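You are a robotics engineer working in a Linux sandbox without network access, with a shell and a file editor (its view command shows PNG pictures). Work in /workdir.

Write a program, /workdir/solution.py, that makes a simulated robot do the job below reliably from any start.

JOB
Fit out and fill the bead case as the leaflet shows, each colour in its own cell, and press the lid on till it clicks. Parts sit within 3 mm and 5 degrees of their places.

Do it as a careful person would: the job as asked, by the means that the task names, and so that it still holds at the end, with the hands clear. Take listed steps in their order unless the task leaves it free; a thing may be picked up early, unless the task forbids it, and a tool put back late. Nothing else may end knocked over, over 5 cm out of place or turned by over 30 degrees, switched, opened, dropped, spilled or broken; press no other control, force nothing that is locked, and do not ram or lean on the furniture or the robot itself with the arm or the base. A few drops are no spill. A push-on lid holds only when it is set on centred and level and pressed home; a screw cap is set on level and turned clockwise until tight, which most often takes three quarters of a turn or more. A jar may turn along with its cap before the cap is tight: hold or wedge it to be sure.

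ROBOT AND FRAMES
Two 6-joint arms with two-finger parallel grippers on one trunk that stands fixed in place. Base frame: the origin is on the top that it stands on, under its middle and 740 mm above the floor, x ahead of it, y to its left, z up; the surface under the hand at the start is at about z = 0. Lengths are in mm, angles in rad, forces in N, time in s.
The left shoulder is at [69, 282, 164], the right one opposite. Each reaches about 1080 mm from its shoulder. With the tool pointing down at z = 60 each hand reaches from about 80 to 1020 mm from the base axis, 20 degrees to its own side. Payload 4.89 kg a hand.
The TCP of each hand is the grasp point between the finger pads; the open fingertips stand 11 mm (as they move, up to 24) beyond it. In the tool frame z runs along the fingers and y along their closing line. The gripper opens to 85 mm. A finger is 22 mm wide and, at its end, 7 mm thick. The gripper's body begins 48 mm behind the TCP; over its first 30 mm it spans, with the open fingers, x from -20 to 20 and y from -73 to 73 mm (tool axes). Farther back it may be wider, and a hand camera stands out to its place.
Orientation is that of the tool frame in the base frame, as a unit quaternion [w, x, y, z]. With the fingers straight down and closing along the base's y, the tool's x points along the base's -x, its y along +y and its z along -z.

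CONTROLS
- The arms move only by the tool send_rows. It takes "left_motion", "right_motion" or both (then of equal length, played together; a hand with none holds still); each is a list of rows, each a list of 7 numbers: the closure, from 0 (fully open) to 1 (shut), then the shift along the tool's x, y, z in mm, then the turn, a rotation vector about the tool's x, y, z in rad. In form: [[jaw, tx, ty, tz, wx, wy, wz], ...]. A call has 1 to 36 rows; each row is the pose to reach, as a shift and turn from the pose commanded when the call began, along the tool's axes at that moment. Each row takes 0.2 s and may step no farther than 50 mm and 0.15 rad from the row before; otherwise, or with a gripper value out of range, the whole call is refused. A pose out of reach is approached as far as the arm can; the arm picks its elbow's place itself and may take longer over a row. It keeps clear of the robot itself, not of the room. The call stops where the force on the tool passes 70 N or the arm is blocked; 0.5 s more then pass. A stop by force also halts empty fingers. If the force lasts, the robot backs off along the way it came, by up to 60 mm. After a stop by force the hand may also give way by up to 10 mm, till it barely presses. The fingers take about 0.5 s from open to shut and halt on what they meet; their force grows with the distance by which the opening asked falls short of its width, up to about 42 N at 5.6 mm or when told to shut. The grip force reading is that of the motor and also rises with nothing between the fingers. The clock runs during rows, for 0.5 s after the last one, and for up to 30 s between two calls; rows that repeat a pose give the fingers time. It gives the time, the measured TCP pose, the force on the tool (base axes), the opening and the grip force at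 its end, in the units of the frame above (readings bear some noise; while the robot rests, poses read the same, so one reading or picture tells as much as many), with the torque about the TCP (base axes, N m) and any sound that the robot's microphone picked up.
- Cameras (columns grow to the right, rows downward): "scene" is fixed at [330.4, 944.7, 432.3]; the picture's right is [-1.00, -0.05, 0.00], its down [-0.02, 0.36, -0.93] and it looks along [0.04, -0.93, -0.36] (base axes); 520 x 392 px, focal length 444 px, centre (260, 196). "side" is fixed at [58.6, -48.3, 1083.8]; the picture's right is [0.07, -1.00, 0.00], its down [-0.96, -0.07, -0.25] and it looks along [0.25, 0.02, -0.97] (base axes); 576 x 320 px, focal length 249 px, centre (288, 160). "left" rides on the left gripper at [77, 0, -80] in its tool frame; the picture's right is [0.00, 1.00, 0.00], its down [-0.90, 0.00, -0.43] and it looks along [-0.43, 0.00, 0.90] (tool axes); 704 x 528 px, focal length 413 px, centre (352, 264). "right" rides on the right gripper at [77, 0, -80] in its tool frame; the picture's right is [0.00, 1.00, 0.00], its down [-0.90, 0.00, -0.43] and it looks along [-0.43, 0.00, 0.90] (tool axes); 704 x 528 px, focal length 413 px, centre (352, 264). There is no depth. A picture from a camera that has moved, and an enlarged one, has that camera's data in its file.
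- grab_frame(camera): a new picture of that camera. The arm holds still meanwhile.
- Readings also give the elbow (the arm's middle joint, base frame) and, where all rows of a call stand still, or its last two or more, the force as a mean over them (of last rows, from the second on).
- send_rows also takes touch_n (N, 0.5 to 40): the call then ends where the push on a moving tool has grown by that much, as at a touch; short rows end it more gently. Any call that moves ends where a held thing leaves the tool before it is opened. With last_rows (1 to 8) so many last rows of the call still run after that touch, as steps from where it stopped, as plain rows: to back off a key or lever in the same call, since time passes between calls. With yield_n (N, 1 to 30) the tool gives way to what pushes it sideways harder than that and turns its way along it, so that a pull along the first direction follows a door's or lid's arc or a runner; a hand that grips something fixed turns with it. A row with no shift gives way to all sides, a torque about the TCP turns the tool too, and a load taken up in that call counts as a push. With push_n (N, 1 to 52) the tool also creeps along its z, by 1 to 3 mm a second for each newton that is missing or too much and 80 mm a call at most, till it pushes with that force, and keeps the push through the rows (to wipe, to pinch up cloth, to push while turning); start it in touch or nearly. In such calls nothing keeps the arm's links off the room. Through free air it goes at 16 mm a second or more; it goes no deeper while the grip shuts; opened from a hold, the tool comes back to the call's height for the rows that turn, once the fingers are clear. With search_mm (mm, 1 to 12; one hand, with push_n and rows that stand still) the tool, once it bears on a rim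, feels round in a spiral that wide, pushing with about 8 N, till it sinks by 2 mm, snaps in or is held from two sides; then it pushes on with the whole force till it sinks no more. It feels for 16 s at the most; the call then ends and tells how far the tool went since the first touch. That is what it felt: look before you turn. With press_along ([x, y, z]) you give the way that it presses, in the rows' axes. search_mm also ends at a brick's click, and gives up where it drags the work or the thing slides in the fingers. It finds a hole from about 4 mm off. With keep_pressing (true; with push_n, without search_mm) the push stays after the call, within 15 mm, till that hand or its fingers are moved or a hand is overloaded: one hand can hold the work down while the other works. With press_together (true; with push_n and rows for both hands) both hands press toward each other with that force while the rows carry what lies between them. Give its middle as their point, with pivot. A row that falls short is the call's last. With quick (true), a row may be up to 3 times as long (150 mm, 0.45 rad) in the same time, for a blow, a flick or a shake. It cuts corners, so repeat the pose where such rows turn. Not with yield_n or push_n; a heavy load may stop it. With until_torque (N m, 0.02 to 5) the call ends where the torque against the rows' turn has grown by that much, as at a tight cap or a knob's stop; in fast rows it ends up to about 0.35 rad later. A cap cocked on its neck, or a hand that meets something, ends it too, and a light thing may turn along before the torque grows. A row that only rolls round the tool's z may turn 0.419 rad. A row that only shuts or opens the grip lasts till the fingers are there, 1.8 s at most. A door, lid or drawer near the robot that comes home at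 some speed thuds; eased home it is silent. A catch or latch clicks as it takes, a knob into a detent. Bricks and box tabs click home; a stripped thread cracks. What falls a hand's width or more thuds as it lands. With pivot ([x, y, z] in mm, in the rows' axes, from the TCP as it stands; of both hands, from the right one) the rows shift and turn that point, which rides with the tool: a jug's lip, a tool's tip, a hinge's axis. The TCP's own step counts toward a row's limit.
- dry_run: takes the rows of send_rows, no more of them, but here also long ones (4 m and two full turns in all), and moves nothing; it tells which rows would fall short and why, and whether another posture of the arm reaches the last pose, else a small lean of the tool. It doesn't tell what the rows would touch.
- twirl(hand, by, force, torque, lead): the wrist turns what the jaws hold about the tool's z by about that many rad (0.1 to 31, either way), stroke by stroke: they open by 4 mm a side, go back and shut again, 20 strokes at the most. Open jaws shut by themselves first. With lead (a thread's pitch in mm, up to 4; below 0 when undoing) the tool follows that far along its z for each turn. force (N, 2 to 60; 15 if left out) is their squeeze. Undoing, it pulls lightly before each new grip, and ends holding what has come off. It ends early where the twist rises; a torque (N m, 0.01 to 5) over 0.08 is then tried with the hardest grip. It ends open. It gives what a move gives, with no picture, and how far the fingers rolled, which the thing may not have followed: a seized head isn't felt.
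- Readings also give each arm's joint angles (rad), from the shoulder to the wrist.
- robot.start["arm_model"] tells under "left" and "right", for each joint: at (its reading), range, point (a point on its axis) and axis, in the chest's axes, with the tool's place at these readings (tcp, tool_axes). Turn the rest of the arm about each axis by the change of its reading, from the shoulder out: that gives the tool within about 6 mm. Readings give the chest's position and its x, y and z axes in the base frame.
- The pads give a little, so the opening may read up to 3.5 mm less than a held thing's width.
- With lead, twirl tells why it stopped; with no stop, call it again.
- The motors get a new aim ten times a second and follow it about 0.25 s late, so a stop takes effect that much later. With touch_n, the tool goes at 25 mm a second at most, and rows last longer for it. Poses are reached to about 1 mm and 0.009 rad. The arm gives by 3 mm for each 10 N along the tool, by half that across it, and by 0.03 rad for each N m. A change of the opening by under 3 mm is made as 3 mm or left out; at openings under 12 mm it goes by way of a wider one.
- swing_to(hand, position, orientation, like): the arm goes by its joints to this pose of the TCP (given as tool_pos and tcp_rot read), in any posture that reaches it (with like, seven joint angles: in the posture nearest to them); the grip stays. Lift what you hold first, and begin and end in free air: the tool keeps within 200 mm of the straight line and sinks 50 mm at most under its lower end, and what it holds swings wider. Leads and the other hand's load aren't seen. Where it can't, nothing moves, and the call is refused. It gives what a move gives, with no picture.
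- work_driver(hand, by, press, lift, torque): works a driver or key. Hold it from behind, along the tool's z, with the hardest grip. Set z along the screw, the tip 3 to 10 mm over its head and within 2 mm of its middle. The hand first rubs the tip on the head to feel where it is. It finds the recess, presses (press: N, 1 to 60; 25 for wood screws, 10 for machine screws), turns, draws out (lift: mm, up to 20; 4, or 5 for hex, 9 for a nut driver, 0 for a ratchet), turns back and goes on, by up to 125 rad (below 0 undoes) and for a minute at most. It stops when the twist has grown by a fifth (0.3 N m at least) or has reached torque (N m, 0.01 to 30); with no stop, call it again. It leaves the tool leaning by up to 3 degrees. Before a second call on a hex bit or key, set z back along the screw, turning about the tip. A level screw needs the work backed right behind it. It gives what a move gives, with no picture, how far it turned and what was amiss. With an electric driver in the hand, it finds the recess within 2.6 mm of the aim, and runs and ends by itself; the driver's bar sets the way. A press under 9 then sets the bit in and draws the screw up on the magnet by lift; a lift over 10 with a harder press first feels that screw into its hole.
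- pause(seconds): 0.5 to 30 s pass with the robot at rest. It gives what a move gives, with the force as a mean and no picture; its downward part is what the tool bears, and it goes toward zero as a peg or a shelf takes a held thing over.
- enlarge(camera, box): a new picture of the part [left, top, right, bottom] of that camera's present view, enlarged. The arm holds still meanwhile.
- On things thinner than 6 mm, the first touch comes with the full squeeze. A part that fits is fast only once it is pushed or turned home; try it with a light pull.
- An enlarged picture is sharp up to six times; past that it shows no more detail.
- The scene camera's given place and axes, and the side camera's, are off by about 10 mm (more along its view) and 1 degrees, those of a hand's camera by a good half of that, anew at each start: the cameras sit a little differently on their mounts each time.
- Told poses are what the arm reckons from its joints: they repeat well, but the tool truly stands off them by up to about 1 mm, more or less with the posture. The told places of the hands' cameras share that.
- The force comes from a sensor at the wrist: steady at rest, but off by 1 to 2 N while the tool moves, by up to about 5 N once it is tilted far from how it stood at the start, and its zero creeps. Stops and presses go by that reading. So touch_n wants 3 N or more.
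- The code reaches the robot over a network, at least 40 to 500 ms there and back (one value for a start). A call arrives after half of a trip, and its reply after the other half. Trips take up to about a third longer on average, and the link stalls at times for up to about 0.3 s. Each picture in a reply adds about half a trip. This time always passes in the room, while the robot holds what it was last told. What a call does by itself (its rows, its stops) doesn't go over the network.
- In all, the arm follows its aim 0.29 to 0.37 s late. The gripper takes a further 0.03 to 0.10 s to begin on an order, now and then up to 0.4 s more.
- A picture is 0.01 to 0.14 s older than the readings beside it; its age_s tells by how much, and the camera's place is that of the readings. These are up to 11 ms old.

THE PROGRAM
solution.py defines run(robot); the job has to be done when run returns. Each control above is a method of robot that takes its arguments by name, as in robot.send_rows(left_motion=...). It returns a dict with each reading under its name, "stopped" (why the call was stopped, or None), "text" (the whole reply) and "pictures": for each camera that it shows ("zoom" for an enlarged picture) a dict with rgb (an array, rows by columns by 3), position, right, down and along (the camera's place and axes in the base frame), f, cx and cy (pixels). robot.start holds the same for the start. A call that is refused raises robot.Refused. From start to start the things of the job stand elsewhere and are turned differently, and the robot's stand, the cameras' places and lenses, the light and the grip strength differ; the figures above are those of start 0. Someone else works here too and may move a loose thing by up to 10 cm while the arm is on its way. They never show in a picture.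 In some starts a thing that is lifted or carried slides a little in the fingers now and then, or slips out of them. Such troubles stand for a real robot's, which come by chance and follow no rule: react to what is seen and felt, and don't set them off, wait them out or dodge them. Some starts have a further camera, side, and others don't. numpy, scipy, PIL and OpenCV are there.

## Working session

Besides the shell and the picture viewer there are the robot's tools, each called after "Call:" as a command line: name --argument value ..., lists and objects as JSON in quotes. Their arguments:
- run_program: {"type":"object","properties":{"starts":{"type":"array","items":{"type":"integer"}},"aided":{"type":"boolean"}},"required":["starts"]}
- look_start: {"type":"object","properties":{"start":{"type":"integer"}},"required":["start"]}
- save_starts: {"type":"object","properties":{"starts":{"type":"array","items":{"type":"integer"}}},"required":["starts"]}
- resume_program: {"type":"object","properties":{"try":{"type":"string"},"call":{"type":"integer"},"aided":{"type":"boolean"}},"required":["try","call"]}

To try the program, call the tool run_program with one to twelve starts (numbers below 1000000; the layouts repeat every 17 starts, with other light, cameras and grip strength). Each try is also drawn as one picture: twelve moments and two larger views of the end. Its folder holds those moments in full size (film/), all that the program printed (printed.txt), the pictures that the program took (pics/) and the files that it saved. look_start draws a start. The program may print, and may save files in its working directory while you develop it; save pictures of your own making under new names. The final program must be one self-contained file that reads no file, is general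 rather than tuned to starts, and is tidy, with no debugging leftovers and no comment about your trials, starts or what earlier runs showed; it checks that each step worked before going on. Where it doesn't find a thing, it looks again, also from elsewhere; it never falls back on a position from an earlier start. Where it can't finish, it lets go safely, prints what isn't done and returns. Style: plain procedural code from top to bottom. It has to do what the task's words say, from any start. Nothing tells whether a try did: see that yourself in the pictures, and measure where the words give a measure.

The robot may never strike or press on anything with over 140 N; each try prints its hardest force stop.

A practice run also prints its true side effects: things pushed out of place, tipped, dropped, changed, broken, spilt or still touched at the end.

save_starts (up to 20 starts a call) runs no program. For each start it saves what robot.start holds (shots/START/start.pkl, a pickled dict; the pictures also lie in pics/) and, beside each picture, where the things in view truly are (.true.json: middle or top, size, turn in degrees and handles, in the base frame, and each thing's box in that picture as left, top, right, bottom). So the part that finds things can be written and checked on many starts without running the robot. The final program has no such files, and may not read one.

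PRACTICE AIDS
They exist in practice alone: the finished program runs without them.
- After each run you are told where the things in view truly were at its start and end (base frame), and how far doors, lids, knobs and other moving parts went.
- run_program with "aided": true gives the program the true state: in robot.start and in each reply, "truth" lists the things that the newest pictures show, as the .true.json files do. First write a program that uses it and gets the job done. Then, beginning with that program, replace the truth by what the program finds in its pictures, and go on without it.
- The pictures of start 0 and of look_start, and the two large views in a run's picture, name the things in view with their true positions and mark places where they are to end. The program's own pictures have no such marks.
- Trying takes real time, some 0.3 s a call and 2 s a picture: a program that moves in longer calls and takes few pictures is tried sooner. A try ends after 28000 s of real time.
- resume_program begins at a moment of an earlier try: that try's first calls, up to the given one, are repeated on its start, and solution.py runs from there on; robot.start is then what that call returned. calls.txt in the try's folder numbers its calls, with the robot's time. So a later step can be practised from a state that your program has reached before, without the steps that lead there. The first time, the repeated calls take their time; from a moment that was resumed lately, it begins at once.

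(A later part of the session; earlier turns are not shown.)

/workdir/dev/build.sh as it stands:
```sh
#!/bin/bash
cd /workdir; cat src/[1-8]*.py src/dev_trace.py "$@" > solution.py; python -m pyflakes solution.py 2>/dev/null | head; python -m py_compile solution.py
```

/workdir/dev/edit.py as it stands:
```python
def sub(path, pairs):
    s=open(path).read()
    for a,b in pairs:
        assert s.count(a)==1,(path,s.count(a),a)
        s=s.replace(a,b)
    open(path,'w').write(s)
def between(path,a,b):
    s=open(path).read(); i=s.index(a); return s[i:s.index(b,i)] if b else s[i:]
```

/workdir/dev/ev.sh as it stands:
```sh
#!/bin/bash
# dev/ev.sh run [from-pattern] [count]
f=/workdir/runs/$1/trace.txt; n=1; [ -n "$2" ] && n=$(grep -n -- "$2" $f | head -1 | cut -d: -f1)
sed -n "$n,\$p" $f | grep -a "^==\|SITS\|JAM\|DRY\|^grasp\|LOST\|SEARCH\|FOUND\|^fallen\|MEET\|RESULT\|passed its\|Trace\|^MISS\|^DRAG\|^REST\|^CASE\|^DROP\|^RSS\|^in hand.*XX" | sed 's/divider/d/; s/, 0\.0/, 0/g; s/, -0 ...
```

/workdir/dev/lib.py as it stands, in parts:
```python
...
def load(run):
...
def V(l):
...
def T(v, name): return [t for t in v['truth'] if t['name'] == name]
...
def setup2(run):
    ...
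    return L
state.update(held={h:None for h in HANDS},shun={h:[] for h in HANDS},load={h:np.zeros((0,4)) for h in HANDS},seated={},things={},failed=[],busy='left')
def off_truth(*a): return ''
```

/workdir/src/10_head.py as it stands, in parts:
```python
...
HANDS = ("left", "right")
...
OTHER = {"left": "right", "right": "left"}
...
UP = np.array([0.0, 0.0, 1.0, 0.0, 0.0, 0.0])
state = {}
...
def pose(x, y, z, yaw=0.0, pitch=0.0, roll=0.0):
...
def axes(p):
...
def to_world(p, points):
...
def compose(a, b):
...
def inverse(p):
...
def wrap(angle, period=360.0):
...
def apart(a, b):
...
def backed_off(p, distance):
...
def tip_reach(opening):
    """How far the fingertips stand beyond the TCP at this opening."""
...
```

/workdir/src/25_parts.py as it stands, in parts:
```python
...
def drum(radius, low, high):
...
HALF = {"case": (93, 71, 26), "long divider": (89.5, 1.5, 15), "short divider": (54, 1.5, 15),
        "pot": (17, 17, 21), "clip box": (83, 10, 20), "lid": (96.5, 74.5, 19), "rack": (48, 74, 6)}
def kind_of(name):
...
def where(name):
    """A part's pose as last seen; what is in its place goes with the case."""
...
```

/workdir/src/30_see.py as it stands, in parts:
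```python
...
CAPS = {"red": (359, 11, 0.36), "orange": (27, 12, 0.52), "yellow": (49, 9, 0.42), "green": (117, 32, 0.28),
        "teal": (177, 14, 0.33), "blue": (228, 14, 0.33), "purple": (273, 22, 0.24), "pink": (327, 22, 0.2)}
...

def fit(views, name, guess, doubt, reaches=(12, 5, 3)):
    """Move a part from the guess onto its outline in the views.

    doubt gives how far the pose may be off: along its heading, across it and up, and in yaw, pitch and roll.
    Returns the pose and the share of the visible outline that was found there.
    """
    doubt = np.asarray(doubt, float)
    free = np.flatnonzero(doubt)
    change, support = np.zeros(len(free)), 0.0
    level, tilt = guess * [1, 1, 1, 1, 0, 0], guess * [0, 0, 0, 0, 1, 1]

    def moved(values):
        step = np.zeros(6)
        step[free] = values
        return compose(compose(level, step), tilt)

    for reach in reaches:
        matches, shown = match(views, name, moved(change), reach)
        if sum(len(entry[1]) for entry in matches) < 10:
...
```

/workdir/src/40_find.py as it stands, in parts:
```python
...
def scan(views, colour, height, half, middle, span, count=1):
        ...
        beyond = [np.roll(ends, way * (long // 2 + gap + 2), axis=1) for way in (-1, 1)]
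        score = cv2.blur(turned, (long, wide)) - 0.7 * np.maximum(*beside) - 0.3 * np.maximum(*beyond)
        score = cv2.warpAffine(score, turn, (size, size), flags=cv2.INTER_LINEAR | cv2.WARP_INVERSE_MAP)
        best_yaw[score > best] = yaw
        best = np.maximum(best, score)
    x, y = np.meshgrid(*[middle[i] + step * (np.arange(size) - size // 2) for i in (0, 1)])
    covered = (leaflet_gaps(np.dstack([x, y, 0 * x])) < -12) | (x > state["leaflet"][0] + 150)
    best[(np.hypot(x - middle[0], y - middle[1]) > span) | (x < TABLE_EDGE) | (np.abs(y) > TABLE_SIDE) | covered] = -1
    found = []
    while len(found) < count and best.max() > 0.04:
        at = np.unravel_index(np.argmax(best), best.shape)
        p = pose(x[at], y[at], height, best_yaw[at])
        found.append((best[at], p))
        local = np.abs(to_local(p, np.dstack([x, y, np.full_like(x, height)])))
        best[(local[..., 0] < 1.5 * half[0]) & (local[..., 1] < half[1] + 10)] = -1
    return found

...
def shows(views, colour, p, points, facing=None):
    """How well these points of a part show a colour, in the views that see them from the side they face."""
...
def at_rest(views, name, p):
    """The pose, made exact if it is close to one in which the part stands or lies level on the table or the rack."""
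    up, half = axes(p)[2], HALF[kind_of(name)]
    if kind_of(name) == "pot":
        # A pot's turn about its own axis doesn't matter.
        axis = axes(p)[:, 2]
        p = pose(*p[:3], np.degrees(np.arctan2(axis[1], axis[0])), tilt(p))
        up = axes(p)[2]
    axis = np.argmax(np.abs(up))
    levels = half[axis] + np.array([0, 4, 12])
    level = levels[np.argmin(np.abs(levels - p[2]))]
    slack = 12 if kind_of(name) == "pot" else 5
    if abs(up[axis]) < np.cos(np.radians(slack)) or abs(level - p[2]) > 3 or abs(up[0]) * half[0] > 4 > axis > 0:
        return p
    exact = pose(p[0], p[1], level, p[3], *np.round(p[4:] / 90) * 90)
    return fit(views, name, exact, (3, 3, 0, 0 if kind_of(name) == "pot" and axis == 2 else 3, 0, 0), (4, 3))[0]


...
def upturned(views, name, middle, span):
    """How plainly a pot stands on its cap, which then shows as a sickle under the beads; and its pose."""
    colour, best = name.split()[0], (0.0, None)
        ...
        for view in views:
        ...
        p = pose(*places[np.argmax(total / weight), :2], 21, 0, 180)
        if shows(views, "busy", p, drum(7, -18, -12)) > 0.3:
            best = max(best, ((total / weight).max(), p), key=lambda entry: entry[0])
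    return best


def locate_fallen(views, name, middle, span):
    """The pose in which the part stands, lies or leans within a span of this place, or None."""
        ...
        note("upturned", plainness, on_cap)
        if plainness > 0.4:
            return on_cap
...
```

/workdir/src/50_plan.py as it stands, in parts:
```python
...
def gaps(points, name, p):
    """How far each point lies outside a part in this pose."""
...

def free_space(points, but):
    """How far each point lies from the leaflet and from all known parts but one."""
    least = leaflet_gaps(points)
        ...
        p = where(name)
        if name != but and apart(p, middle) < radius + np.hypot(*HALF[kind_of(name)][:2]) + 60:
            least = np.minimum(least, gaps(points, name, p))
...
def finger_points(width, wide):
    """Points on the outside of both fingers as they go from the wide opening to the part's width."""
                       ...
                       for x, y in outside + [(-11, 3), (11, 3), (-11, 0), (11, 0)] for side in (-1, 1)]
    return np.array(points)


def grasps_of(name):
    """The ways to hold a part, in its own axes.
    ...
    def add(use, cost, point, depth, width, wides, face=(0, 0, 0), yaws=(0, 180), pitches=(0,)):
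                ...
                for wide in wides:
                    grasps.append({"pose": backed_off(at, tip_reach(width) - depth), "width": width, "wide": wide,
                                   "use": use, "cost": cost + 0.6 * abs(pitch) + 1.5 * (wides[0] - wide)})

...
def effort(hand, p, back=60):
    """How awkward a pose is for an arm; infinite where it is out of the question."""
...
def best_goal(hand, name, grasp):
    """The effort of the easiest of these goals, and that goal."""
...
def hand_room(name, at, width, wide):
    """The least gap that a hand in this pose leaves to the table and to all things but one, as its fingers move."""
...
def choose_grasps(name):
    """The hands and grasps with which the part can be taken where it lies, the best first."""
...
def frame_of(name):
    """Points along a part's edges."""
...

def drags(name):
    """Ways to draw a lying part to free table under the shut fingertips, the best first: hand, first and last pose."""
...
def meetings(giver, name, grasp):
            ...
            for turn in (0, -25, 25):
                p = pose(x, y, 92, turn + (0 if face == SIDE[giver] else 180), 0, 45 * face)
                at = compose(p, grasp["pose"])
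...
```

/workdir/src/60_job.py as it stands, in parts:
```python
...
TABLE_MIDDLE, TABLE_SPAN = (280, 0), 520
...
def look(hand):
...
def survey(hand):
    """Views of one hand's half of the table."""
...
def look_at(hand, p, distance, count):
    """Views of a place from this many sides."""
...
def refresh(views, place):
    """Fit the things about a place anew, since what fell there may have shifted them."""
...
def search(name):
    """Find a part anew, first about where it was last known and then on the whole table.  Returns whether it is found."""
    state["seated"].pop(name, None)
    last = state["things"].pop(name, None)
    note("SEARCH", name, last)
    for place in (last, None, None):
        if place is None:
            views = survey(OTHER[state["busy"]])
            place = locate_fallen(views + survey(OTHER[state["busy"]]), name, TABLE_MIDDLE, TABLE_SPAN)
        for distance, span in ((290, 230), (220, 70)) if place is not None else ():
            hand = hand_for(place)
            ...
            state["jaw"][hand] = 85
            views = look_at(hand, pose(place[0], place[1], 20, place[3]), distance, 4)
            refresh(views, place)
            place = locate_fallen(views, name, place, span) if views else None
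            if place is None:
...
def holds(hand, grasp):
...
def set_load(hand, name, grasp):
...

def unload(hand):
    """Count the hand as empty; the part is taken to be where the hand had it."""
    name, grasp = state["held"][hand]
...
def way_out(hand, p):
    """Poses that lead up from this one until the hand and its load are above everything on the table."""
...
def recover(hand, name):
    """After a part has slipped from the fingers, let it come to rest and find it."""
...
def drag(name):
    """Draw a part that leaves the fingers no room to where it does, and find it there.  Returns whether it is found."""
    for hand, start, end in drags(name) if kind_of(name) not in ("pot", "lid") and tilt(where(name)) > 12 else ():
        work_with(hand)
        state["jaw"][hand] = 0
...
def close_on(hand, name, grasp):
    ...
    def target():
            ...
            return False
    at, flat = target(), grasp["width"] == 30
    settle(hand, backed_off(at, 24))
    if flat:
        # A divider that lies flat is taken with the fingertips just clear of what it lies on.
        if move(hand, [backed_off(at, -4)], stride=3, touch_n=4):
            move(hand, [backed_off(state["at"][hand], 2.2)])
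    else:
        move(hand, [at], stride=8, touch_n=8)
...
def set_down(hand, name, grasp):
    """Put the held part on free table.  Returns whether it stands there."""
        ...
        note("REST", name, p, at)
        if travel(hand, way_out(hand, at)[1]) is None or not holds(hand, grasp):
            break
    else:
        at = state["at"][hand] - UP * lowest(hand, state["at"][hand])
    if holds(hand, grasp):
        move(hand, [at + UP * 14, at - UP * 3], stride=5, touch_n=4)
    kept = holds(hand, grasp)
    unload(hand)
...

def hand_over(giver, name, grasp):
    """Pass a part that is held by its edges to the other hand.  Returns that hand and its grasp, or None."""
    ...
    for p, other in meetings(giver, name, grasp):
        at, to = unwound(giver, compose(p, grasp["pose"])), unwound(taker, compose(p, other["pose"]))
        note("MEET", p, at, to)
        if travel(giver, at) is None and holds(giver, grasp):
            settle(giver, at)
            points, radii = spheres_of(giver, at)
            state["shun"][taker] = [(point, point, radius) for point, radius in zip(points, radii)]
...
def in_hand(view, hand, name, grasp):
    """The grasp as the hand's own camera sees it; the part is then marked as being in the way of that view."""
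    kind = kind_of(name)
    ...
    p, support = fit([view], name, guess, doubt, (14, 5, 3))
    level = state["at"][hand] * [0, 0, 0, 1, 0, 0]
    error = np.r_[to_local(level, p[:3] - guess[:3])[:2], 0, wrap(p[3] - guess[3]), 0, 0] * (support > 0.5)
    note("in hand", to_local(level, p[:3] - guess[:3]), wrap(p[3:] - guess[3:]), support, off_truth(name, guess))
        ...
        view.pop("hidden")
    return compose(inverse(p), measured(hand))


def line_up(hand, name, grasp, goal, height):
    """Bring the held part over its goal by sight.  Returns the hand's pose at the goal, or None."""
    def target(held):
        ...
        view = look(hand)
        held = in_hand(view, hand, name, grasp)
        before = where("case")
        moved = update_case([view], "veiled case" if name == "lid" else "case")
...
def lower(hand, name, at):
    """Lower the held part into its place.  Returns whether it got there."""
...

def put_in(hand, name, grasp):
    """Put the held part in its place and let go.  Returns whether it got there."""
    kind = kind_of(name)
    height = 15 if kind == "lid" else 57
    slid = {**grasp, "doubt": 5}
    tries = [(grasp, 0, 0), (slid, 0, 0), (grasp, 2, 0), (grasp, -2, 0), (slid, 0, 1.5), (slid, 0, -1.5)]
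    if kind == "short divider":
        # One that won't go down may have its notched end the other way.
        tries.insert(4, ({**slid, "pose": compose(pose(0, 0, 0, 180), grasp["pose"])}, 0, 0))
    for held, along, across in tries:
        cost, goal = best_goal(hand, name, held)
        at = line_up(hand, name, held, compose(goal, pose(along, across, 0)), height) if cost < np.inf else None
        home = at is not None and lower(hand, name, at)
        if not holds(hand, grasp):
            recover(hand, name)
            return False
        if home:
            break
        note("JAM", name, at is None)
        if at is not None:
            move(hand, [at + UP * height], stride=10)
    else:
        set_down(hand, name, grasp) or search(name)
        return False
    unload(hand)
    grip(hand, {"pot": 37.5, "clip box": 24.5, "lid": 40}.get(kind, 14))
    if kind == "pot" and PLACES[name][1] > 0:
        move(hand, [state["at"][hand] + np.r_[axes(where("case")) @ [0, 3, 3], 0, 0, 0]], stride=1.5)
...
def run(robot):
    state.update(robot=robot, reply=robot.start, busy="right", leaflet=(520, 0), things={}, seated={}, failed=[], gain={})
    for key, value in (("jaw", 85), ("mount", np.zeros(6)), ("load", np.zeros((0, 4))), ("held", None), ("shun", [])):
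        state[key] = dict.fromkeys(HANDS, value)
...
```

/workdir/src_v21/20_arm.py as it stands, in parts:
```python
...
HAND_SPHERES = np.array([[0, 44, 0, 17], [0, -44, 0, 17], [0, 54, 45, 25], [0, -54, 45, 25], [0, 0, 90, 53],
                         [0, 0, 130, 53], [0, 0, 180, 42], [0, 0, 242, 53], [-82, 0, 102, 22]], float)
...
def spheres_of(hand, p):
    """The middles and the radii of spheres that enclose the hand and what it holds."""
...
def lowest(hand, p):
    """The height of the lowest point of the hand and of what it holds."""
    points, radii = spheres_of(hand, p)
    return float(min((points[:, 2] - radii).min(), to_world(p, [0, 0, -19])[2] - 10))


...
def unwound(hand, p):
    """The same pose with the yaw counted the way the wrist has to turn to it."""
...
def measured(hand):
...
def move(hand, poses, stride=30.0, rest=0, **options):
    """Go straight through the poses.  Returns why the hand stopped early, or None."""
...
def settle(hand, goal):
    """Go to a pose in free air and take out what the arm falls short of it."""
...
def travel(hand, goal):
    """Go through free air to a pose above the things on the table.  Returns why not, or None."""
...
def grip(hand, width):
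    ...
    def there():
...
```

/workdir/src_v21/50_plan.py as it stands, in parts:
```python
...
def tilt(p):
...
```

```bash
cd /workdir && cat > tmp/e.py <<'E'
exec(open('dev/edit.py').read())
sub('src/40_find.py',[('''        if shows(views, "busy", p, drum(7, -18, -12)) > 0.3:
            best = max(best, ((total / weight).max(), p), key=lambda entry: entry[0])
''','''        beads = drum(7, -18, -14)
        if abs(p[1]) < 480 and shows(views, "busy", p, beads) > 0.3:
            note("up", (total / weight).max(), shows(views, colour, p, beads), shows(views, "busy", p, beads), p[:2])
            best = max(best, ((total / weight).max() + 0.3 * shows(views, colour, p, beads), p), key=lambda entry: entry[0])
''')])
E
python tmp/e.py; cat > tmp/up3.py <<'E'
exec(open('dev/lib.py').read())
for k in '012 013 056 057 067 068'.split():
    o=pickle.load(open(f'tmp/pb_{k}.pkl','rb')); state.update(o['cal']); name=o['name']; t=o['t']
    if not isinstance(state['leaflet'],tuple): state['leaflet']=(state['leaflet'],0)
    vs=[V(l) for l in o['ls']]; wide=len(vs)>5; tr=T(vs[-1],'bead pot')
    for c,tt in zip(CAPS,tr):
        got=[]
        def note(*a): got.append(a[1:])
        upturned(vs,c+' pot',TABLE_MIDDLE,TABLE_SPAN); done=[]
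        for g in sorted(got,key=lambda g:-g[0]):
            near_=np.hypot(*(g[3]-tt['centre'][:2]))
            if g[0]>0.22 and not any(np.hypot(*(g[3]-d))<9 for d in done) and (near_>45 or tt['tilt']>170): print(k,c,'%.2f %.2f %.2f'%g[:3],g[3].round(),'TRUE %.1f'%near_ if near_<45 else ''); done.append(g[3])
E
python tmp/up3.py
```

```text
012 red 0.52 0.00 0.82 [198. 428.] 
012 green 0.25 0.04 0.31 [350. 468.] 
012 pink 0.42 0.78 0.60 [193. 432.] TRUE 5.4
013 red 0.54 0.00 0.87 [198. 428.] 
013 pink 0.46 0.65 0.72 [195. 431.] TRUE 3.3
056 yellow 0.62 0.00 0.87 [486. -28.] 
056 green 0.75 0.02 0.51 [ 152. -297.] TRUE 1.1
056 teal 0.30 0.00 0.66 [ 379. -116.] 
056 teal 0.25 0.00 0.86 [ 421. -118.] 
056 purple 0.61 0.00 0.90 [553. -32.] 
056 pink 0.62 0.00 0.66 [300. 209.] 
056 pink 0.28 0.00 0.55 [300. 196.] 
057 orange 0.22 0.08 0.60 [ -67. -236.] 
057 green 0.64 0.00 0.49 [ 152. -297.] TRUE 1.3
067 teal 0.27 0.00 0.30 [238. -42.] 
067 blue 0.60 0.17 0.51 [ -30. -181.] TRUE 0.9
068 orange 0.31 0.08 0.60 [ -67. -233.] 
068 blue 0.58 0.19 0.61 [ -31. -182.] TRUE 0.7
```

```bash
cd /workdir && for r in runs/01[6-9]_* runs/02*; do [ -f $r/trace.txt ] && awk -v r=$(basename $r) '/^==/{n=$0} /^in hand/{print r, n, $0}' $r/trace.txt; done | python -c "
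import sys,re,numpy as np
from collections import defaultdict
np.set_printoptions(precision=1,suppress=True,linewidth=170)
S=defaultdict(list)
for l in sys.stdin:
    m=re.search(r'== (.*) in hand \[(.*?)\] \[(.*?)\] (\S+) \| true \[(.*?)\] yaw (\S+) tilt (\S+)',l)
    if not m: continue
    f=lambda s:[float(x) for x in s.split(',')]
    k=m.group(1); k='pot' if 'pot' in k else k.rstrip(' 123'); t=f(m.group(5))
    if abs(t[2])<2.2 and (k=='pot' or float(m.group(7))<3): S[k].append(f(m.group(2))+f(m.group(3))[:2]+[float(m.group(4))]+t)
for k,a in S.items():
    a=np.array(a); print(k,len(a)); print('  min',a.min(0),'\n  max',a.max(0),'\n  sd',a.std(0))
"; W=150 dev/ev.sh 018_start6 "== lid" 20
```

```text
long divider 45
  min [-2.2 -1.3 -1.  -0.3 -1.6  0.6 -2.2 -1.2 -2. ] 
  max [2.3 1.4 2.8 0.5 1.  1.  3.4 0.6 0.9] 
  sd [0.9 0.8 1.  0.1 0.6 0.1 1.3 0.4 0.6]
short divider 56
  min [-2.6 -1.7 -3.3 -0.3 -3.2  0.  -3.7 -0.6 -1.5] 
  max [2.5 1.6 2.  0.6 2.3 1.  3.1 1.  1.7] 
  sd [1.  0.8 1.3 0.2 1.2 0.2 1.3 0.4 0.5]
pot 83
  min [-1.9 -1.7 -2.5  0.   0.   0.7 -2.2 -1.5 -1.3] 
  max [2.4 1.6 0.6 0.  0.  1.  2.  1.1 1. ] 
  sd [0.8 0.7 0.6 0.  0.  0.1 0.8 0.6 0.4]
clip box 14
  min [-1.9 -1.3 -3.2 -0.2 -1.4  0.5 -1.9 -0.7 -0.9] 
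  max [0.7 1.3 0.1 0.2 0.8 0.8 1.2 0.9 0.7] 
  sd [0.7 0.7 0.9 0.1 0.7 0.1 0.9 0.4 0.5]
lid 13
  min [-1.1 -1.6 -2.6 -0.5 -4.2  0.7 -2.4 -0.9 -1.1] 
  max [ 1.7  1.4 -0.9  0.8 -0.6  0.8  1.3  0.5  1.1] 
  sd [0.9 0.8 0.6 0.4 1.3 0.  1.2 0.4 0.6]
== lid
grasp lid right put in 40 [394.2, -251.2, 46.0, 95.1, 0, 0]
DROP [394.7, -250.5, 150.6, 95.2, 0, 0]
LOST lid [394.7, -250.5, 150.6, 95.2, 0, 0]
SEARCH lid [394.7, -250.5, 123.6, 95.2, 0, 0]
fallen lid 0.89 [394.0, -250.9, 18.9, 95.4, -0.3, -0.8]
fallen lid 0.87 [394.1, -251.1, 19.0, 95.4, -0.5, -1.3]
FOUND lid [393.9, -251.1, 19.0, 95.5, 0, 0] | true [-1.0, -0.1, 0] yaw -0.5 tilt 0
grasp lid right put in 40 [393.9, -251.1, 46.0, 95.5, 0, 0]
JAM lid True
JAM lid True
JAM lid True
LOST lid [272.2, 115.4, 109.0, 89.0, 0, 0]
SEARCH lid [272.2, 115.4, 82.0, 89.0, 0, 0]
fallen lid 0.79 [387.6, 180.5, 50.5, 111.4, -4.5, 17.6]
fallen lid 0.75 [387.1, 179.5, 50.6, 111.4, -4.6, 19.0]
FOUND lid [387.1, 179.5, 50.6, 111.4, -4.6, 19.0] | true [0.1, -1.0, 0.4] yaw 0.6 tilt 20
grasp lid left put in 40 [396.0, 180.8, 76.0, -68.6, 4.6, -19.0]
SITS lid [0.0, -0.9, 0, -0.2, 0, 0] 0.83 | true [-0.0, -0.5, 0] yaw 0.0 tilt 0
RESULT lid True
```

```bash
cd /workdir && cat > tmp/e.py <<'E'
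exec(open('dev/edit.py').read())
sub('src/40_find.py',[('''            note("up", (total / weight).max(), shows(views, colour, p, beads), shows(views, "busy", p, beads), p[:2])
''',''),('if plainness > 0.4:','if plainness > 0.45:'),
('''    slack = 12 if kind_of(name) == "pot" else 5
    if abs(up[axis]) < np.cos(np.radians(slack)) or''','''    if abs(up[axis]) < np.cos(np.radians(12)) or''')])
sub('src/20_arm.py',[('''    """The height of the lowest point of the hand and of what it holds."""
    points, radii = spheres_of(hand, p)
    return float(min((points[:, 2] - radii).min(), to_world(p, [0, 0, -19])[2] - 10))
''','''    """The height of the lowest point of the hand and of what it holds, should that sag in the fingers."""
    points, radii = spheres_of(hand, p)
    radii[len(HAND_SPHERES):] += state["sag"][hand]
    return float(min((points[:, 2] - radii).min(), to_world(p, [0, 0, -19])[2] - 10))
''')])
sub('src/30_see.py',[('def fit(views, name, guess, doubt, reaches=(12, 5, 3)):','def fit(views, name, guess, doubt, reaches=(12, 5, 3), frame=None):'),
('''    doubt gives how far the pose may be off: along its heading, across it and up, and in yaw, pitch and roll.
''','''    doubt gives how far the pose may be off: along its heading, across it and up, and in yaw, pitch and roll;
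    with a frame, along and about that frame's axes.
'''),
('''    level, tilt = guess * [1, 1, 1, 1, 0, 0], guess * [0, 0, 0, 0, 1, 1]
''','''    frame = guess * [1, 1, 1, 1, 0, 0] if frame is None else frame
    within = compose(inverse(frame), guess)
'''),('return compose(compose(level, step), tilt)','return compose(compose(frame, step), within)')])
sub('src/50_plan.py',[('''def free_space(points, but):
    """How far each point lies from the leaflet and from all known parts but one."""''','''def free_space(points, *but):
    """How far each point lies from the leaflet and from all known parts but these."""'''),
('if name != but and apart','if name not in but and apart'),
('''    return np.array(points)


def grasps_of''','''        links = [(x, y, rise) for x in (-7, 0, 7) for y, rise in ((19, 39), (24, 39), (24, 45), (24, 51))]
        points += [(x, side * (gap / 2 + y), rise - tip_reach(gap)) for x, y, rise in links for side in (-1, 1)]
    return np.array(points)


def grasps_of'''),
('''"width": width, "wide": wide,
                                   "use": use, "cost"''','''"width": width, "wide": wide,
                                   "depth": depth, "use": use, "cost"'''),
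(between('src/50_plan.py','def drags','    found = []'),'''def room_to_take(name, p):
    """The most room that a hand would have to take a part by its edges if it lay flat at this place."""
    on_rack = "rack" in state["things"] and gaps(to_world(p, frame_of(name)) * [1, 1, 0], "rack", where("rack")).min() < 1
    flat = pose(p[0], p[1], HALF[kind_of(name)][1] + 12 * on_rack, p[3], 0, 90)
    options = [(compose(flat, grasp["pose"]), grasp) for grasp in grasps_of(name) if grasp["use"] == "hand over"]
    return max([0] + [hand_room(name, at + UP * 20 * 0, grasp["width"], grasp["wide"]) for at, grasp in options])


def drags(name):
    """Ways to draw a lying part under the shut fingertips to where it can be taken: hand, first and last pose."""
    p, options = where(name), []
    frame = to_world(p, frame_of(name))
    but = (name, "rack") if p[2] > HALF[kind_of(name)][1] + 3 else (name,)
    least = min(free_space(frame, *but).min(), 1) - 1.5
    for heading in np.radians(p[3] + np.arange(0, 360, 22.5)):
        for run in range(10, 171, 10):
            shift = run * np.array([np.cos(heading), np.sin(heading), 0])
            if free_space(frame + shift, *but).min() < least or (frame + shift)[:, 0].min() < 90:
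                break
            space = min(room_to_take(name, p + pose(*shift)), 20) if run % 20 == 0 else 0
            for along in (0, -0.3, 0.3, -0.6, 0.6) if space > 3 else ():
                point = to_world(p, [along * HALF[kind_of(name)][0], 0, 0])
                options.append((0.15 * run + 15 * abs(along) - space, point + [0, 0, tip_reach(0) + 1], shift))
'''),
('p = pose(x, y, 92, turn','p = pose(x, y, 115, turn')])
sub('src/50_plan.py',[(between('src/50_plan.py','def room_to_take','def drags'),'''def room_to_take(name, p):
    """The most room that open fingers would have beside a part if it lay flat at this place."""
    x, y, z = HALF[kind_of(name)]
    on_rack = "rack" in state["things"] and gaps(to_world(p, frame_of(name)) * [1, 1, 0], "rack", where("rack")).min() < 0.5
    fingers, rooms = finger_points(2 * z + 14, 2 * z + 14), [0]
    for along in (-0.85, -0.5, 0.5, 0.85):
        at = compose(pose(p[0], p[1], 23 + 12 * on_rack + y, p[3]), pose(along * x, 0, 0))
        if min(effort(hand, at + pose(0, 0, 0, turn)) for hand in HANDS for turn in (0, 180)) < np.inf:
            rooms.append(free_space(to_world(at, fingers), name, *["rack"] * int(on_rack)).min())
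    return max(rooms)


''')])
sub('src/60_job.py',[
('''            views = survey(OTHER[state["busy"]])
            place = locate_fallen(views + survey(OTHER[state["busy"]]), name, TABLE_MIDDLE, TABLE_SPAN)
''','''            views = survey(OTHER[state["busy"]]) + survey(OTHER[state["busy"]])
            place = locate_fallen(views, name, TABLE_MIDDLE, TABLE_SPAN)
'''),
('''    note("SEARCH", name, last)
''','''    note("SEARCH", name, last)
    views = []
'''),
('''            views = look_at(hand, pose(place[0], place[1], 20, place[3]), distance, 4)
            refresh(views, place)
''','''            closer = look_at(hand, pose(place[0], place[1], 20, place[3]), distance, 4)
            refresh(closer, place)
            views = closer if len(closer) > 2 else views + closer
'''),
('''    state["things"].pop(name, None)


def unload''','''    state["sag"][hand] = 2 if kind_of(name) == "pot" else 45 if grasp["use"] == "hand over" else 18
    state["things"].pop(name, None)


def unload'''),
('''    for hand, start, end in drags(name) if kind_of(name) not in ("pot", "lid") and tilt(where(name)) > 12 else ():
''','''    lying = kind_of(name) not in ("pot", "lid") and tilt(where(name)) > 45 and where(name)[2] < 24
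    for hand, start, end in drags(name) if lying else ():
'''),
('''    at, flat = target(), grasp["width"] == 30
    settle(hand, backed_off(at, 24))
    if flat:
        # A divider that lies flat is taken with the fingertips just clear of what it lies on.
        if move(hand, [backed_off(at, -4)], stride=3, touch_n=4):
            move(hand, [backed_off(state["at"][hand], 2.2)])
''','''    at = target()
    settle(hand, backed_off(at, 24))
    if grasp["depth"] < 1:
        # A divider that lies flat is taken with the fingertips brushing what it lies on; they reach out as they shut.
        if move(hand, [backed_off(at, -4)], stride=3, touch_n=4):
            move(hand, [backed_off(state["at"][hand], 1.2)])
'''),
('''        if travel(hand, way_out(hand, at)[1]) is None or not holds(hand, grasp):
            break
    else:
        at = state["at"][hand] - UP * lowest(hand, state["at"][hand])
    if holds(hand, grasp):
        move(hand, [at + UP * 14, at - UP * 3], stride=5, touch_n=4)
''','''        above = way_out(hand, at)[1]
        above[2] = max(above[2], min(state["at"][hand][2], above[2] + 30))
        if travel(hand, above) is None or not holds(hand, grasp):
            break
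    else:
        at = state["at"][hand] - UP * (lowest(hand, state["at"][hand]) + state["sag"][hand])
    if holds(hand, grasp):
        move(hand, [at + UP * 14, at - UP * 10], stride=5, touch_n=4)
'''),
('''def hand_over(giver''','''def swung(hand, name, grasp):
    """The grasp on a part's edges as the hand's own camera sees it, for the part may swing between the pads."""
    view, pads = look(hand), backed_off(measured(hand), -20)
    held = compose(inverse(pads), compose(measured(hand), inverse(grasp["pose"])))
    fits = [fit([view], name, compose(pads, compose(pose(0, 0, 0, 0, swing), held)), (3, 1, 4, 1, 8, 0), (22, 8, 3), pads)
            for swing in (0, -10, 10, -20, 20, -30, 30)]
    p, support = max(fits, key=lambda entry: entry[1])
    note("SWUNG", compose(compose(inverse(pads), p), inverse(held)), support, off_truth(name, p))
    return {**grasp, "pose": compose(inverse(p), measured(hand))} if support > 0.45 else grasp


def hand_over(giver'''),
('''        at, to = unwound(giver, compose(p, grasp["pose"])), unwound(taker, compose(p, other["pose"]))
        note("MEET", p, at, to)
        if travel(giver, at) is None and holds(giver, grasp):
            settle(giver, at)
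''','''        at = unwound(giver, compose(p, grasp["pose"]))
        note("MEET", p, at)
        if travel(giver, at) is None and holds(giver, grasp):
            settle(giver, at)
            grasp = swung(giver, name, grasp)
            set_load(giver, name, grasp)
            to = unwound(taker, compose(compose(measured(giver), inverse(grasp["pose"])), other["pose"]))
'''),
('''    """The grasp as the hand's own camera sees it; the part is then marked as being in the way of that view."""''',
'''    """The grasp as the hand's own camera sees it, and how far the part has slid out of the fingers.

    The part is then marked as being in the way of that view.
    """'''),
('''    level = state["at"][hand] * [0, 0, 0, 1, 0, 0]
''','''    level, slide = state["at"][hand] * [0, 0, 0, 1, 0, 0], abs(p[2] - guess[2])
'''),
('''    return compose(inverse(p), measured(hand))


def line_up''','''    return compose(inverse(p), measured(hand)), slide


def line_up'''),
('''        held = in_hand(view, hand, name, grasp)
''','''        held, slide = in_hand(view, hand, name, grasp)
        if slide > 4.5 and kind_of(name) != "pot" and state["jams"].count(name) < 2:
            return None
'''),
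(between('src/60_job.py','def put_in','    unload(hand)\n    grip(hand, {"pot"'),'''def put_in(hand, name, grasp):
    """Put the held part in its place and let go.  Returns whether it got there.

    One that won't go down has likely shifted in the fingers, so it is set down to be taken anew;
    later tries are aimed a little to either side.
    """
    kind, jams = kind_of(name), state["jams"].count(name)
    height = (15 if kind == "lid" else 57) + state["sag"][hand]
    along, across = [(0, 0), (0, 0), (2, 0), (-2, 0), (0, 0), (0, 1.5), (0, -1.5)][jams % 7]
    held = {**grasp, "doubt": 3} if jams % 7 == 1 else grasp
    if kind == "short divider" and jams % 7 == 4:
        # Its notched end may have been mistaken.
        held = {**grasp, "pose": compose(pose(0, 0, 0, 180), grasp["pose"])}
    cost, goal = best_goal(hand, name, held)
    at = line_up(hand, name, held, compose(goal, pose(along, across, 0)), height) if cost < np.inf else None
    home = at is not None and lower(hand, name, at)
    if not holds(hand, grasp):
        recover(hand, name)
        return False
    if not home:
        note("JAM", name, at is None)
        state["jams"].append(name)
        if at is not None:
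            move(hand, [at + UP * (height + 25)], stride=10)
        set_down(hand, name, grasp) or search(name)
        return False
'''),
('failed=[], gain={})','failed=[], jams=[], gain={})'),
('''("held", None), ("shun", [])):''','''("sag", 0), ("held", None), ("shun", [])):'''),
])
sub('dev/lib.py',[("state.update(held=","state.update(jams=[],sag={h:0 for h in HANDS},held=")])
E
python tmp/e.py; sed -i 's/\\|^MISS/\\|^MISS\\|^SWUNG/' dev/ev.sh; cat > tmp/dr.py <<'E'
exec(open('dev/lib.py').read())
for r,name,p in (('021_start28','long divider 1',pose(405.4, 153.5, 13.3, 94.0, -7.7, -89.0)),('021_start32','long divider 1',pose(471.9, 214.1, 1.5, 99.9, 0, 90.0))):
    L=setup2('runs/'+r); state['things']=dict(L[-1]['things']); state['things'][name]=p
    print(state['leaflet'],{k:v[[0,1,3]].round().tolist() for k,v in state['things'].items() if apart(v,p)<170})
    t=time.time(); print([(h,g['use'],g['wide'],g['pose'].round()) for h,g in choose_grasps(name)][:3],time.time()-t)
    t=time.time()
    for h,a,b in drags(name): print(h,a,b-a)
    print(time.time()-t, room_to_take(name,p))
    for g in grasps_of(name):
        at=compose(p,g['pose'])
        if g['use']=='hand over' and tilt(at)<50 and g['depth']<1 and g['wide']==36 and abs(wrap(at[3]-p[3]))<5: print(at.round(),[round(min(effort(h,at),effort(h,at+pose(0,0,0,180))),1) for h in HANDS],round(hand_room(name,at,30,36),1))
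E
python tmp/dr.py
```

```text
(503, 12) {'rack': [389.0, 201.0, 93.0], 'short divider 1': [383.0, 200.0, -87.0], 'short divider 2': [354.0, 199.0, -87.0], 'short divider 3': [321.0, 197.0, -87.0], 'long divider 1': [405.0, 154.0, 94.0]}
[] 0.44715356826782227
left [405.4 153.5  38.1   4.    0.    0. ] [ 37.93 -12.69   0.     0.     0.     0.  ]
left [405.4 153.5  38.1   4.    0.    0. ] [39.9   2.79  0.    0.    0.    0.  ]
left [405.4 153.5  38.1   4.    0.    0. ] [35.8  17.85  0.    0.    0.    0.  ]
0.6872520446777344 3.0266234196112407
[411.  73.  25.  94.  -8.   1.] [np.float64(3.7), np.float64(8.5)] -0.5
[410.  91.  28.  94.  -8.   1.] [np.float64(3.7), np.float64(9.6)] -1.4
[409. 111.  30.  94.  -8.   1.] [np.float64(3.7), np.float64(10.8)] -0.4
[403. 190.  41.  94.  -8.   1.] [np.float64(3.7), np.float64(15.5)] -0.6
[402. 210.  44.  94.  -8.   1.] [np.float64(3.7), np.float64(16.7)] -1.0
[401. 228.  46.  94.  -8.   1.] [np.float64(3.7), np.float64(17.8)] -1.3
(509, 30) {'rack': [380.0, 202.0, 100.0], 'short divider 1': [382.0, 203.0, -80.0], 'short divider 2': [342.0, 195.0, -80.0], 'short divider 3': [314.0, 190.0, -80.0], 'yellow pot': [472.0, 47.0, 0.0], 'purple pot': [497.0, 284.0, -0.0], 'long divider 1': [472.0, 214.0, 100.0]}
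[] 0.17569661140441895
left [471.9 214.1  26.3   9.9   0.    0. ] [-6.88 39.4   0.    0.    0.    0.  ]
left [471.9 214.1  26.3   9.9   0.    0. ] [-10.32  59.11   0.     0.     0.     0.  ]
left [476.52 187.65  26.3    9.9    0.     0.  ] [-6.88 39.4   0.    0.    0.    0.  ]
0.15754485130310059 0
[485. 137.  24. 100.  -0.   0.] [inf, inf] -7.2
[482. 155.  24. 100.  -0.   0.] [inf, inf] -4.7
[479. 175.  24. 100.  -0.   0.] [inf, inf] -5.3
[465. 254.  24. 100.  -0.   0.] [inf, inf] -5.3
[462. 273.  24. 100.  -0.   0.] [np.float64(16.1), np.float64(33.6)] -11.4
[458. 291.  24. 100.  -0.   0.] [np.float64(6.7), np.float64(25.3)] -9.6
```

```bash
cd /workdir && dev/build.sh src/lab_drop.py
```

```text
(no output)
```

Call:
run_program --starts '[19,27,28,29,31,32,33]' --aided true

```text
start 19: the program ran to its end; ended at 1014 s after 604 calls; force stops 0; side effects: none; picture: runs/022_start19/film.png
truly, at the start (base frame, mm): bead case middle [302.0, 44.0, 26.0], turned -86.0 degrees; long divider middle [405.0, 282.0, 19.0], turned -93.0 degrees; long divider middle [372.0, 284.0, 19.0], turned -93.0 degrees; short divider middle [273.0, 288.0, 19.0], turned -93.0 degrees; short divider middle [306.0, 287.0, 19.0], turned -93.0 degrees; short divider middle [339.0, 285.0, 19.0], turned -93.0 degrees; bead pot middle [66.0, -209.0, 21.0], turned 81.0 degrees; bead pot middle [418.0, -19.0, 21.0], turned 86.0 degrees; bead pot middle [150.0, 315.0, 21.0], turned -163.0 degrees; bead pot middle [82.0, -270.0, 21.0], turned -3.0 degrees; bead pot middle [182.0, 102.0, 21.0], turned 113.0 degrees; bead pot middle [52.0, 164.0, 21.0], turned 68.0 degrees; bead pot middle [100.0, -36.0, 21.0], turned 113.0 degrees; bead pot middle [118.0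, 100.0, 21.0], turned 153.0 degrees; clip box middle [174.0, 195.0, 20.0], turned -176.0 degrees; case lid middle [337.0, -186.0, 19.0], turned -98.0 degrees
truly, at the end (base frame, mm): bead case middle [302.0, 44.0, 26.0], turned -86.0 degrees; long divider middle [319.0, 45.0, 19.0], turned -86.0 degrees; long divider middle [269.0, 41.0, 19.0], turned -86.0 degrees; short divider middle [319.0, -1.0, 19.0], turned 4.0 degrees; short divider middle [294.0, 112.0, 37.0], turned -1.0 degrees; short divider middle [313.0, 89.0, 19.0], turned 3.0 degrees; bead pot middle [66.0, -209.0, 21.0], turned 81.0 degrees; bead pot middle [418.0, -19.0, 21.0], turned 86.0 degrees; bead pot middle [150.0, 315.0, 21.0], turned -163.0 degrees; bead pot middle [82.0, -270.0, 21.0], turned -3.0 degrees; bead pot middle [182.0, 102.0, 21.0], turned 113.0 degrees; bead pot middle [52.0, 164.0, 21.0], turned 68.0 degrees; bead pot middle [100.0, -36.0, 21.0], turned 113.0 degrees; bead pot middle [118.0, 100.0, 21.0], turned 153.0 degrees; clip box middle [174.0, 195.0, 20.0], turned -176.0 degrees; case lid middle [337.0, -186.0, 19.0], turned -98.0 degrees
FAILED short divider 2; Not in place: short divider 2, red pot, orange pot, yellow pot, green pot, teal pot, blue pot, purple pot, pink pot, clip box, lid

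start 27: the program ran to its end; ended at 1912 s after 1222 calls; force stops 0; side effects: none; picture: runs/022_start27/film.png
truly, at the start (base frame, mm): bead case middle [330.0, 27.0, 26.0], turned -178.0 degrees; long divider middle [479.0, 225.0, 19.0], turned -90.0 degrees; long divider middle [446.0, 225.0, 19.0], turned -90.0 degrees; short divider middle [347.0, 225.0, 19.0], turned -90.0 degrees; short divider middle [380.0, 225.0, 19.0], turned -90.0 degrees; short divider middle [413.0, 225.0, 19.0], turned -90.0 degrees; bead pot middle [341.0, -219.0, 21.0], turned -173.0 degrees; bead pot middle [344.0, -124.0, 21.0], turned -49.0 degrees; bead pot middle [171.0, 107.0, 21.0], turned -7.0 degrees; bead pot middle [279.0, -120.0, 21.0], turned -175.0 degrees; bead pot middle [284.0, 330.0, 21.0], turned -108.0 degrees; bead pot middle [214.0, -161.0, 21.0], turned 179.0 degrees; bead pot middle [412.0, 136.0, 21.0], turned 92.0 degrees; bead pot middle [172.0, 228.0, 21.0], turned 140.0 degrees; clip box middle [104.0, -101.0, 20.0], turned 100.0 degrees; case lid middle [487.0, -291.0, 19.0], turned 67.0 degrees
truly, at the end (base frame, mm): bead case middle [332.0, 28.0, 26.0], turned -178.0 degrees; long divider middle [332.0, 11.0, 19.0], turned -178.0 degrees; long divider middle [331.0, 62.0, 19.0], turned -178.0 degrees; short divider middle [287.0, 13.0, 19.0], turned -88.0 degrees; short divider middle [332.0, 14.0, 19.0], turned -88.0 degrees; short divider middle [377.0, 16.0, 19.0], turned -88.0 degrees; bead pot middle [400.0, -13.0, 25.0], turned 148.0 degrees; bead pot middle [344.0, -124.0, 21.0], turned -49.0 degrees; bead pot middle [311.0, -16.0, 25.0], turned -122.0 degrees; bead pot middle [279.0, -120.0, 21.0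], turned -175.0 degrees; bead pot middle [398.0, 38.0, 25.0], turned -76.0 degrees; bead pot middle [214.0, -161.0, 21.0], turned 179.0 degrees; bead pot middle [412.0, 136.0, 21.0], turned 92.0 degrees; bead pot middle [172.0, 228.0, 21.0], turned 140.0 degrees; clip box middle [330.0, 83.0, 24.0], turned -179.0 degrees; case lid middle [332.0, 28.0, 63.0], turned 2.0 degrees
Not in place: orange pot, green pot, blue pot, purple pot, pink pot

start 28: the program ran to its end; ended at 443 s after 293 calls; force stops 0; side effects: none; picture: runs/022_start28/film.png
truly, at the start (base frame, mm): bead case middle [313.0, -1.0, 26.0], turned -86.0 degrees; long divider middle [456.0, 204.0, 19.0], turned -87.0 degrees; long divider middle [423.0, 202.0, 19.0], turned -87.0 degrees; short divider middle [324.0, 198.0, 19.0], turned -87.0 degrees; short divider middle [357.0, 200.0, 19.0], turned -87.0 degrees; short divider middle [390.0, 201.0, 19.0], turned -87.0 degrees; bead pot middle [182.0, 40.0, 21.0], turned 126.0 degrees; bead pot middle [448.0, -68.0, 21.0], turned 40.0 degrees; bead pot middle [173.0, 150.0, 21.0], turned 114.0 degrees; bead pot middle [232.0, -301.0, 21.0], turned 77.0 degrees; bead pot middle [136.0, -32.0, 21.0], turned -117.0 degrees; bead pot middle [404.0, -178.0, 21.0], turned -100.0 degrees; bead pot middle [470.0, 368.0, 21.0], turned -145.0 degrees; bead pot middle [299.0, 306.0, 21.0], turned -161.0 degrees; clip box middle [152.0, -158.0, 20.0], turned 162.0 degrees; case lid middle [468.0, -361.0, 19.0], turned 172.0 degrees
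truly, at the end (base frame, mm): bead case middle [313.0, -1.0, 26.0], turned -86.0 degrees; long divider middle [330.0, 0.0, 19.0], turned -87.0 degrees; long divider middle [375.0, 133.0, 23.0], turned -70.0 degrees; short divider middle [312.0, 196.0, 19.0], turned -87.0 degrees; short divider middle [345.0, 198.0, 19.0], turned -87.0 degrees; short divider middle [381.0, 200.0, 19.0], turned -87.0 degrees; bead pot middle [182.0, 40.0, 21.0], turned 126.0 degrees; bead pot middle [448.0, -68.0, 21.0], turned 40.0 degrees; bead pot middle [173.0, 150.0, 21.0], turned 114.0 degrees; bead pot middle [232.0, -301.0, 21.0], turned 77.0 degrees; bead pot middle [136.0, -32.0, 21.0], turned -117.0 degrees; bead pot middle [404.0, -178.0, 21.0], turned -100.0 degrees; bead pot middle [470.0, 368.0, 21.0], turned -145.0 degrees; bead pot middle [299.0, 306.0, 21.0], turned -161.0 degrees; clip box middle [152.0, -158.0, 20.0], turned 162.0 degrees; case lid middle [468.0, -361.0, 19.0], turned 172.0 degrees
FAILED long divider 2; Not in place: long divider 2, short divider 1, short divider 2, short divider 3, red pot, orange pot, yellow pot, green pot, teal pot, blue pot, purple pot, pink pot, clip box, lid

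start 29: the program ran to its end; ended at 4128 s after 2253 calls; force stops 0; side effects: none; picture: runs/022_start29/film.png
truly, at the start (base frame, mm): bead case middle [332.0, 0.0, 26.0], turned -90.0 degrees; long divider middle [440.0, 230.0, 19.0], turned -112.0 degrees; long divider middle [409.0, 242.0, 19.0], turned -112.0 degrees; short divider middle [317.0, 279.0, 19.0], turned -112.0 degrees; short divider middle [348.0, 266.0, 19.0], turned -112.0 degrees; short divider middle [379.0, 254.0, 19.0], turned -112.0 degrees; bead pot middle [315.0, -222.0, 21.0], turned 11.0 degrees; bead pot middle [235.0, -140.0, 21.0], turned 131.0 degrees; bead pot middle [118.0, 203.0, 21.0], turned 93.0 degrees; bead pot middle [121.0, -262.0, 21.0], turned 121.0 degrees; bead pot middle [227.0, 258.0, 21.0], turned -75.0 degrees; bead pot middle [129.0, -199.0, 21.0], turned 86.0 degrees; bead pot middle [477.0, -73.0, 21.0], turned -93.0 degrees; bead pot middle [305.0, 140.0, 21.0], turned 36.0 degrees; clip box middle [158.0, -19.0, 20.0], turned 90.0 degrees; case lid middle [439.0, -216.0, 19.0], turned -91.0 degrees
truly, at the end (base frame, mm): bead case middle [331.0, 0.0, 26.0], turned -91.0 degrees; long divider middle [348.0, -1.0, 19.0], turned -91.0 degrees; long divider middle [297.0, 0.0, 19.0], turned 89.0 degrees; short divider middle [344.0, -46.0, 19.0], turned 0.0 degrees; short divider middle [345.0, -1.0, 19.0], turned -1.0 degrees; short divider middle [345.0, 44.0, 19.0], turned -1.0 degrees; bead pot middle [281.0, -222.0, 16.0], turned -152.0 degrees; bead pot middle [235.0, -140.0, 21.0], turned 131.0 degrees; bead pot middle [118.0, 203.0, 21.0], turned 93.0 degrees; bead pot middle [372.0, -68.0, 25.0], turned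 -147.0 degrees; bead pot middle [244.0, 182.0, 17.0], turned -36.0 degrees; bead pot middle [129.0, -199.0, 21.0], turned 86.0 degrees; bead pot middle [477.0, -73.0, 21.0], turned -93.0 degrees; bead pot middle [305.0, 140.0, 21.0], turned 36.0 degrees; clip box middle [276.0, 0.0, 24.0], turned 90.0 degrees; case lid middle [331.0, 0.0, 63.0], turned -91.0 degrees
FAILED red pot; FAILED teal pot; Not in place: red pot, orange pot, yellow pot, teal pot, blue pot, purple pot, pink pot

start 31: the program ran to its end; ended at 3137 s after 1695 calls; force stops 0; side effects: none; picture: runs/022_start31/film.png
truly, at the start (base frame, mm): bead case middle [293.0, 22.0, 26.0], turned -94.0 degrees; long divider middle [459.0, 221.0, 19.0], turned -86.0 degrees; long divider middle [426.0, 218.0, 19.0], turned -86.0 degrees; short divider middle [328.0, 211.0, 19.0], turned -86.0 degrees; short divider middle [361.0, 213.0, 19.0], turned -86.0 degrees; short divider middle [393.0, 216.0, 19.0], turned -86.0 degrees; bead pot middle [130.0, -291.0, 21.0], turned 168.0 degrees; bead pot middle [421.0, 6.0, 21.0], turned -13.0 degrees; bead pot middle [555.0, 320.0, 21.0], turned -14.0 degrees; bead pot middle [234.0, -227.0, 21.0], turned 7.0 degrees; bead pot middle [334.0, 324.0, 21.0], turned -128.0 degrees; bead pot middle [38.0, -131.0, 21.0], turned -56.0 degrees; bead pot middle [99.0, 126.0, 21.0], turned 73.0 degrees; bead pot middle [485.0, -24.0, 21.0], turned -52.0 degrees; clip box middle [125.0, -13.0, 20.0], turned 80.0 degrees; case lid middle [407.0, -330.0, 19.0], turned -114.0 degrees
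truly, at the end (base frame, mm): bead case middle [293.0, 22.0, 26.0], turned -94.0 degrees; long divider middle [310.0, 21.0, 19.0], turned 86.0 degrees; long divider middle [259.0, 25.0, 19.0], turned -94.0 degrees; short divider middle [303.0, -23.0, 19.0], turned -4.0 degrees; short divider middle [307.0, 21.0, 19.0], turned -4.0 degrees; short divider middle [309.0, 66.0, 19.0], turned -4.0 degrees; bead pot middle [130.0, -291.0, 21.0], turned 168.0 degrees; bead pot middle [336.0, 42.0, 25.0], turned 46.0 degrees; bead pot middle [555.0, 320.0, 21.0], turned -14.0 degrees; bead pot middle [331.0, -49.0, 25.0], turned 74.0 degrees; bead pot middle [334.0, 324.0, 21.0], turned -128.0 degrees; bead pot middle [38.0, -131.0, 21.0], turned -56.0 degrees; bead pot middle [99.0, 126.0, 21.0], turned 73.0 degrees; bead pot middle [438.0, -78.0, 17.0], turned -25.0 degrees; clip box middle [239.0, 26.0, 24.0], turned 86.0 degrees; case lid middle [293.0, 22.0, 63.0], turned -94.0 degrees
FAILED pink pot; Not in place: red pot, yellow pot, teal pot, blue pot, purple pot, pink pot

start 32: the program ran to its end; ended at 3371 s after 1922 calls; force stops 0; side effects: none; picture: runs/022_start32/film.png
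truly, at the start (base frame, mm): bead case middle [337.0, -12.0, 26.0], turned -91.0 degrees; long divider middle [442.0, 212.0, 19.0], turned -80.0 degrees; long divider middle [409.0, 207.0, 19.0], turned -80.0 degrees; short divider middle [312.0, 189.0, 19.0], turned -80.0 degrees; short divider middle [344.0, 195.0, 19.0], turned -80.0 degrees; short divider middle [377.0, 201.0, 19.0], turned -80.0 degrees; bead pot middle [459.0, -102.0, 21.0], turned 94.0 degrees; bead pot middle [463.0, -24.0, 21.0], turned -44.0 degrees; bead pot middle [471.0, 46.0, 21.0], turned -78.0 degrees; bead pot middle [160.0, -261.0, 21.0], turned -87.0 degrees; bead pot middle [232.0, 277.0, 21.0], turned 64.0 degrees; bead pot middle [220.0, -77.0, 21.0], turned 105.0 degrees; bead pot middle [496.0, 284.0, 21.0], turned -13.0 degrees; bead pot middle [325.0, 348.0, 21.0], turned -125.0 degrees; clip box middle [192.0, 63.0, 20.0], turned -79.0 degrees; case lid middle [350.0, -291.0, 19.0], turned -103.0 degrees
truly, at the end (base frame, mm): bead case middle [336.0, -12.0, 26.0], turned -91.0 degrees; long divider middle [354.0, -12.0, 19.0], turned -91.0 degrees; long divider middle [303.0, -11.0, 19.0], turned -91.0 degrees; short divider middle [350.0, -12.0, 19.0], turned -1.0 degrees; short divider middle [349.0, -56.0, 19.0], turned -1.0 degrees; short divider middle [350.0, 34.0, 19.0], turned 0.0 degrees; bead pot middle [459.0, -102.0, 21.0], turned 94.0 degrees; bead pot middle [463.0, -24.0, 21.0], turned -44.0 degrees; bead pot middle [471.0, 46.0, 21.0], turned -78.0 degrees; bead pot middle [160.0, -261.0, 21.0], turned -87.0 degrees; bead pot middle [183.0, 279.0, 17.0], turned 87.0 degrees; bead pot middle [328.0, 12.0, 25.0], turned 173.0 degrees; bead pot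 middle [496.0, 284.0, 21.0], turned -13.0 degrees; bead pot middle [224.0, 243.0, 17.0], turned 164.0 degrees; clip box middle [282.0, -12.0, 24.0], turned -91.0 degrees; case lid middle [336.0, -12.0, 63.0], turned -91.0 degrees
FAILED teal pot; FAILED pink pot; Not in place: red pot, orange pot, yellow pot, green pot, teal pot, purple pot, pink pot

start 33: the simulator could not run this start; take another
```

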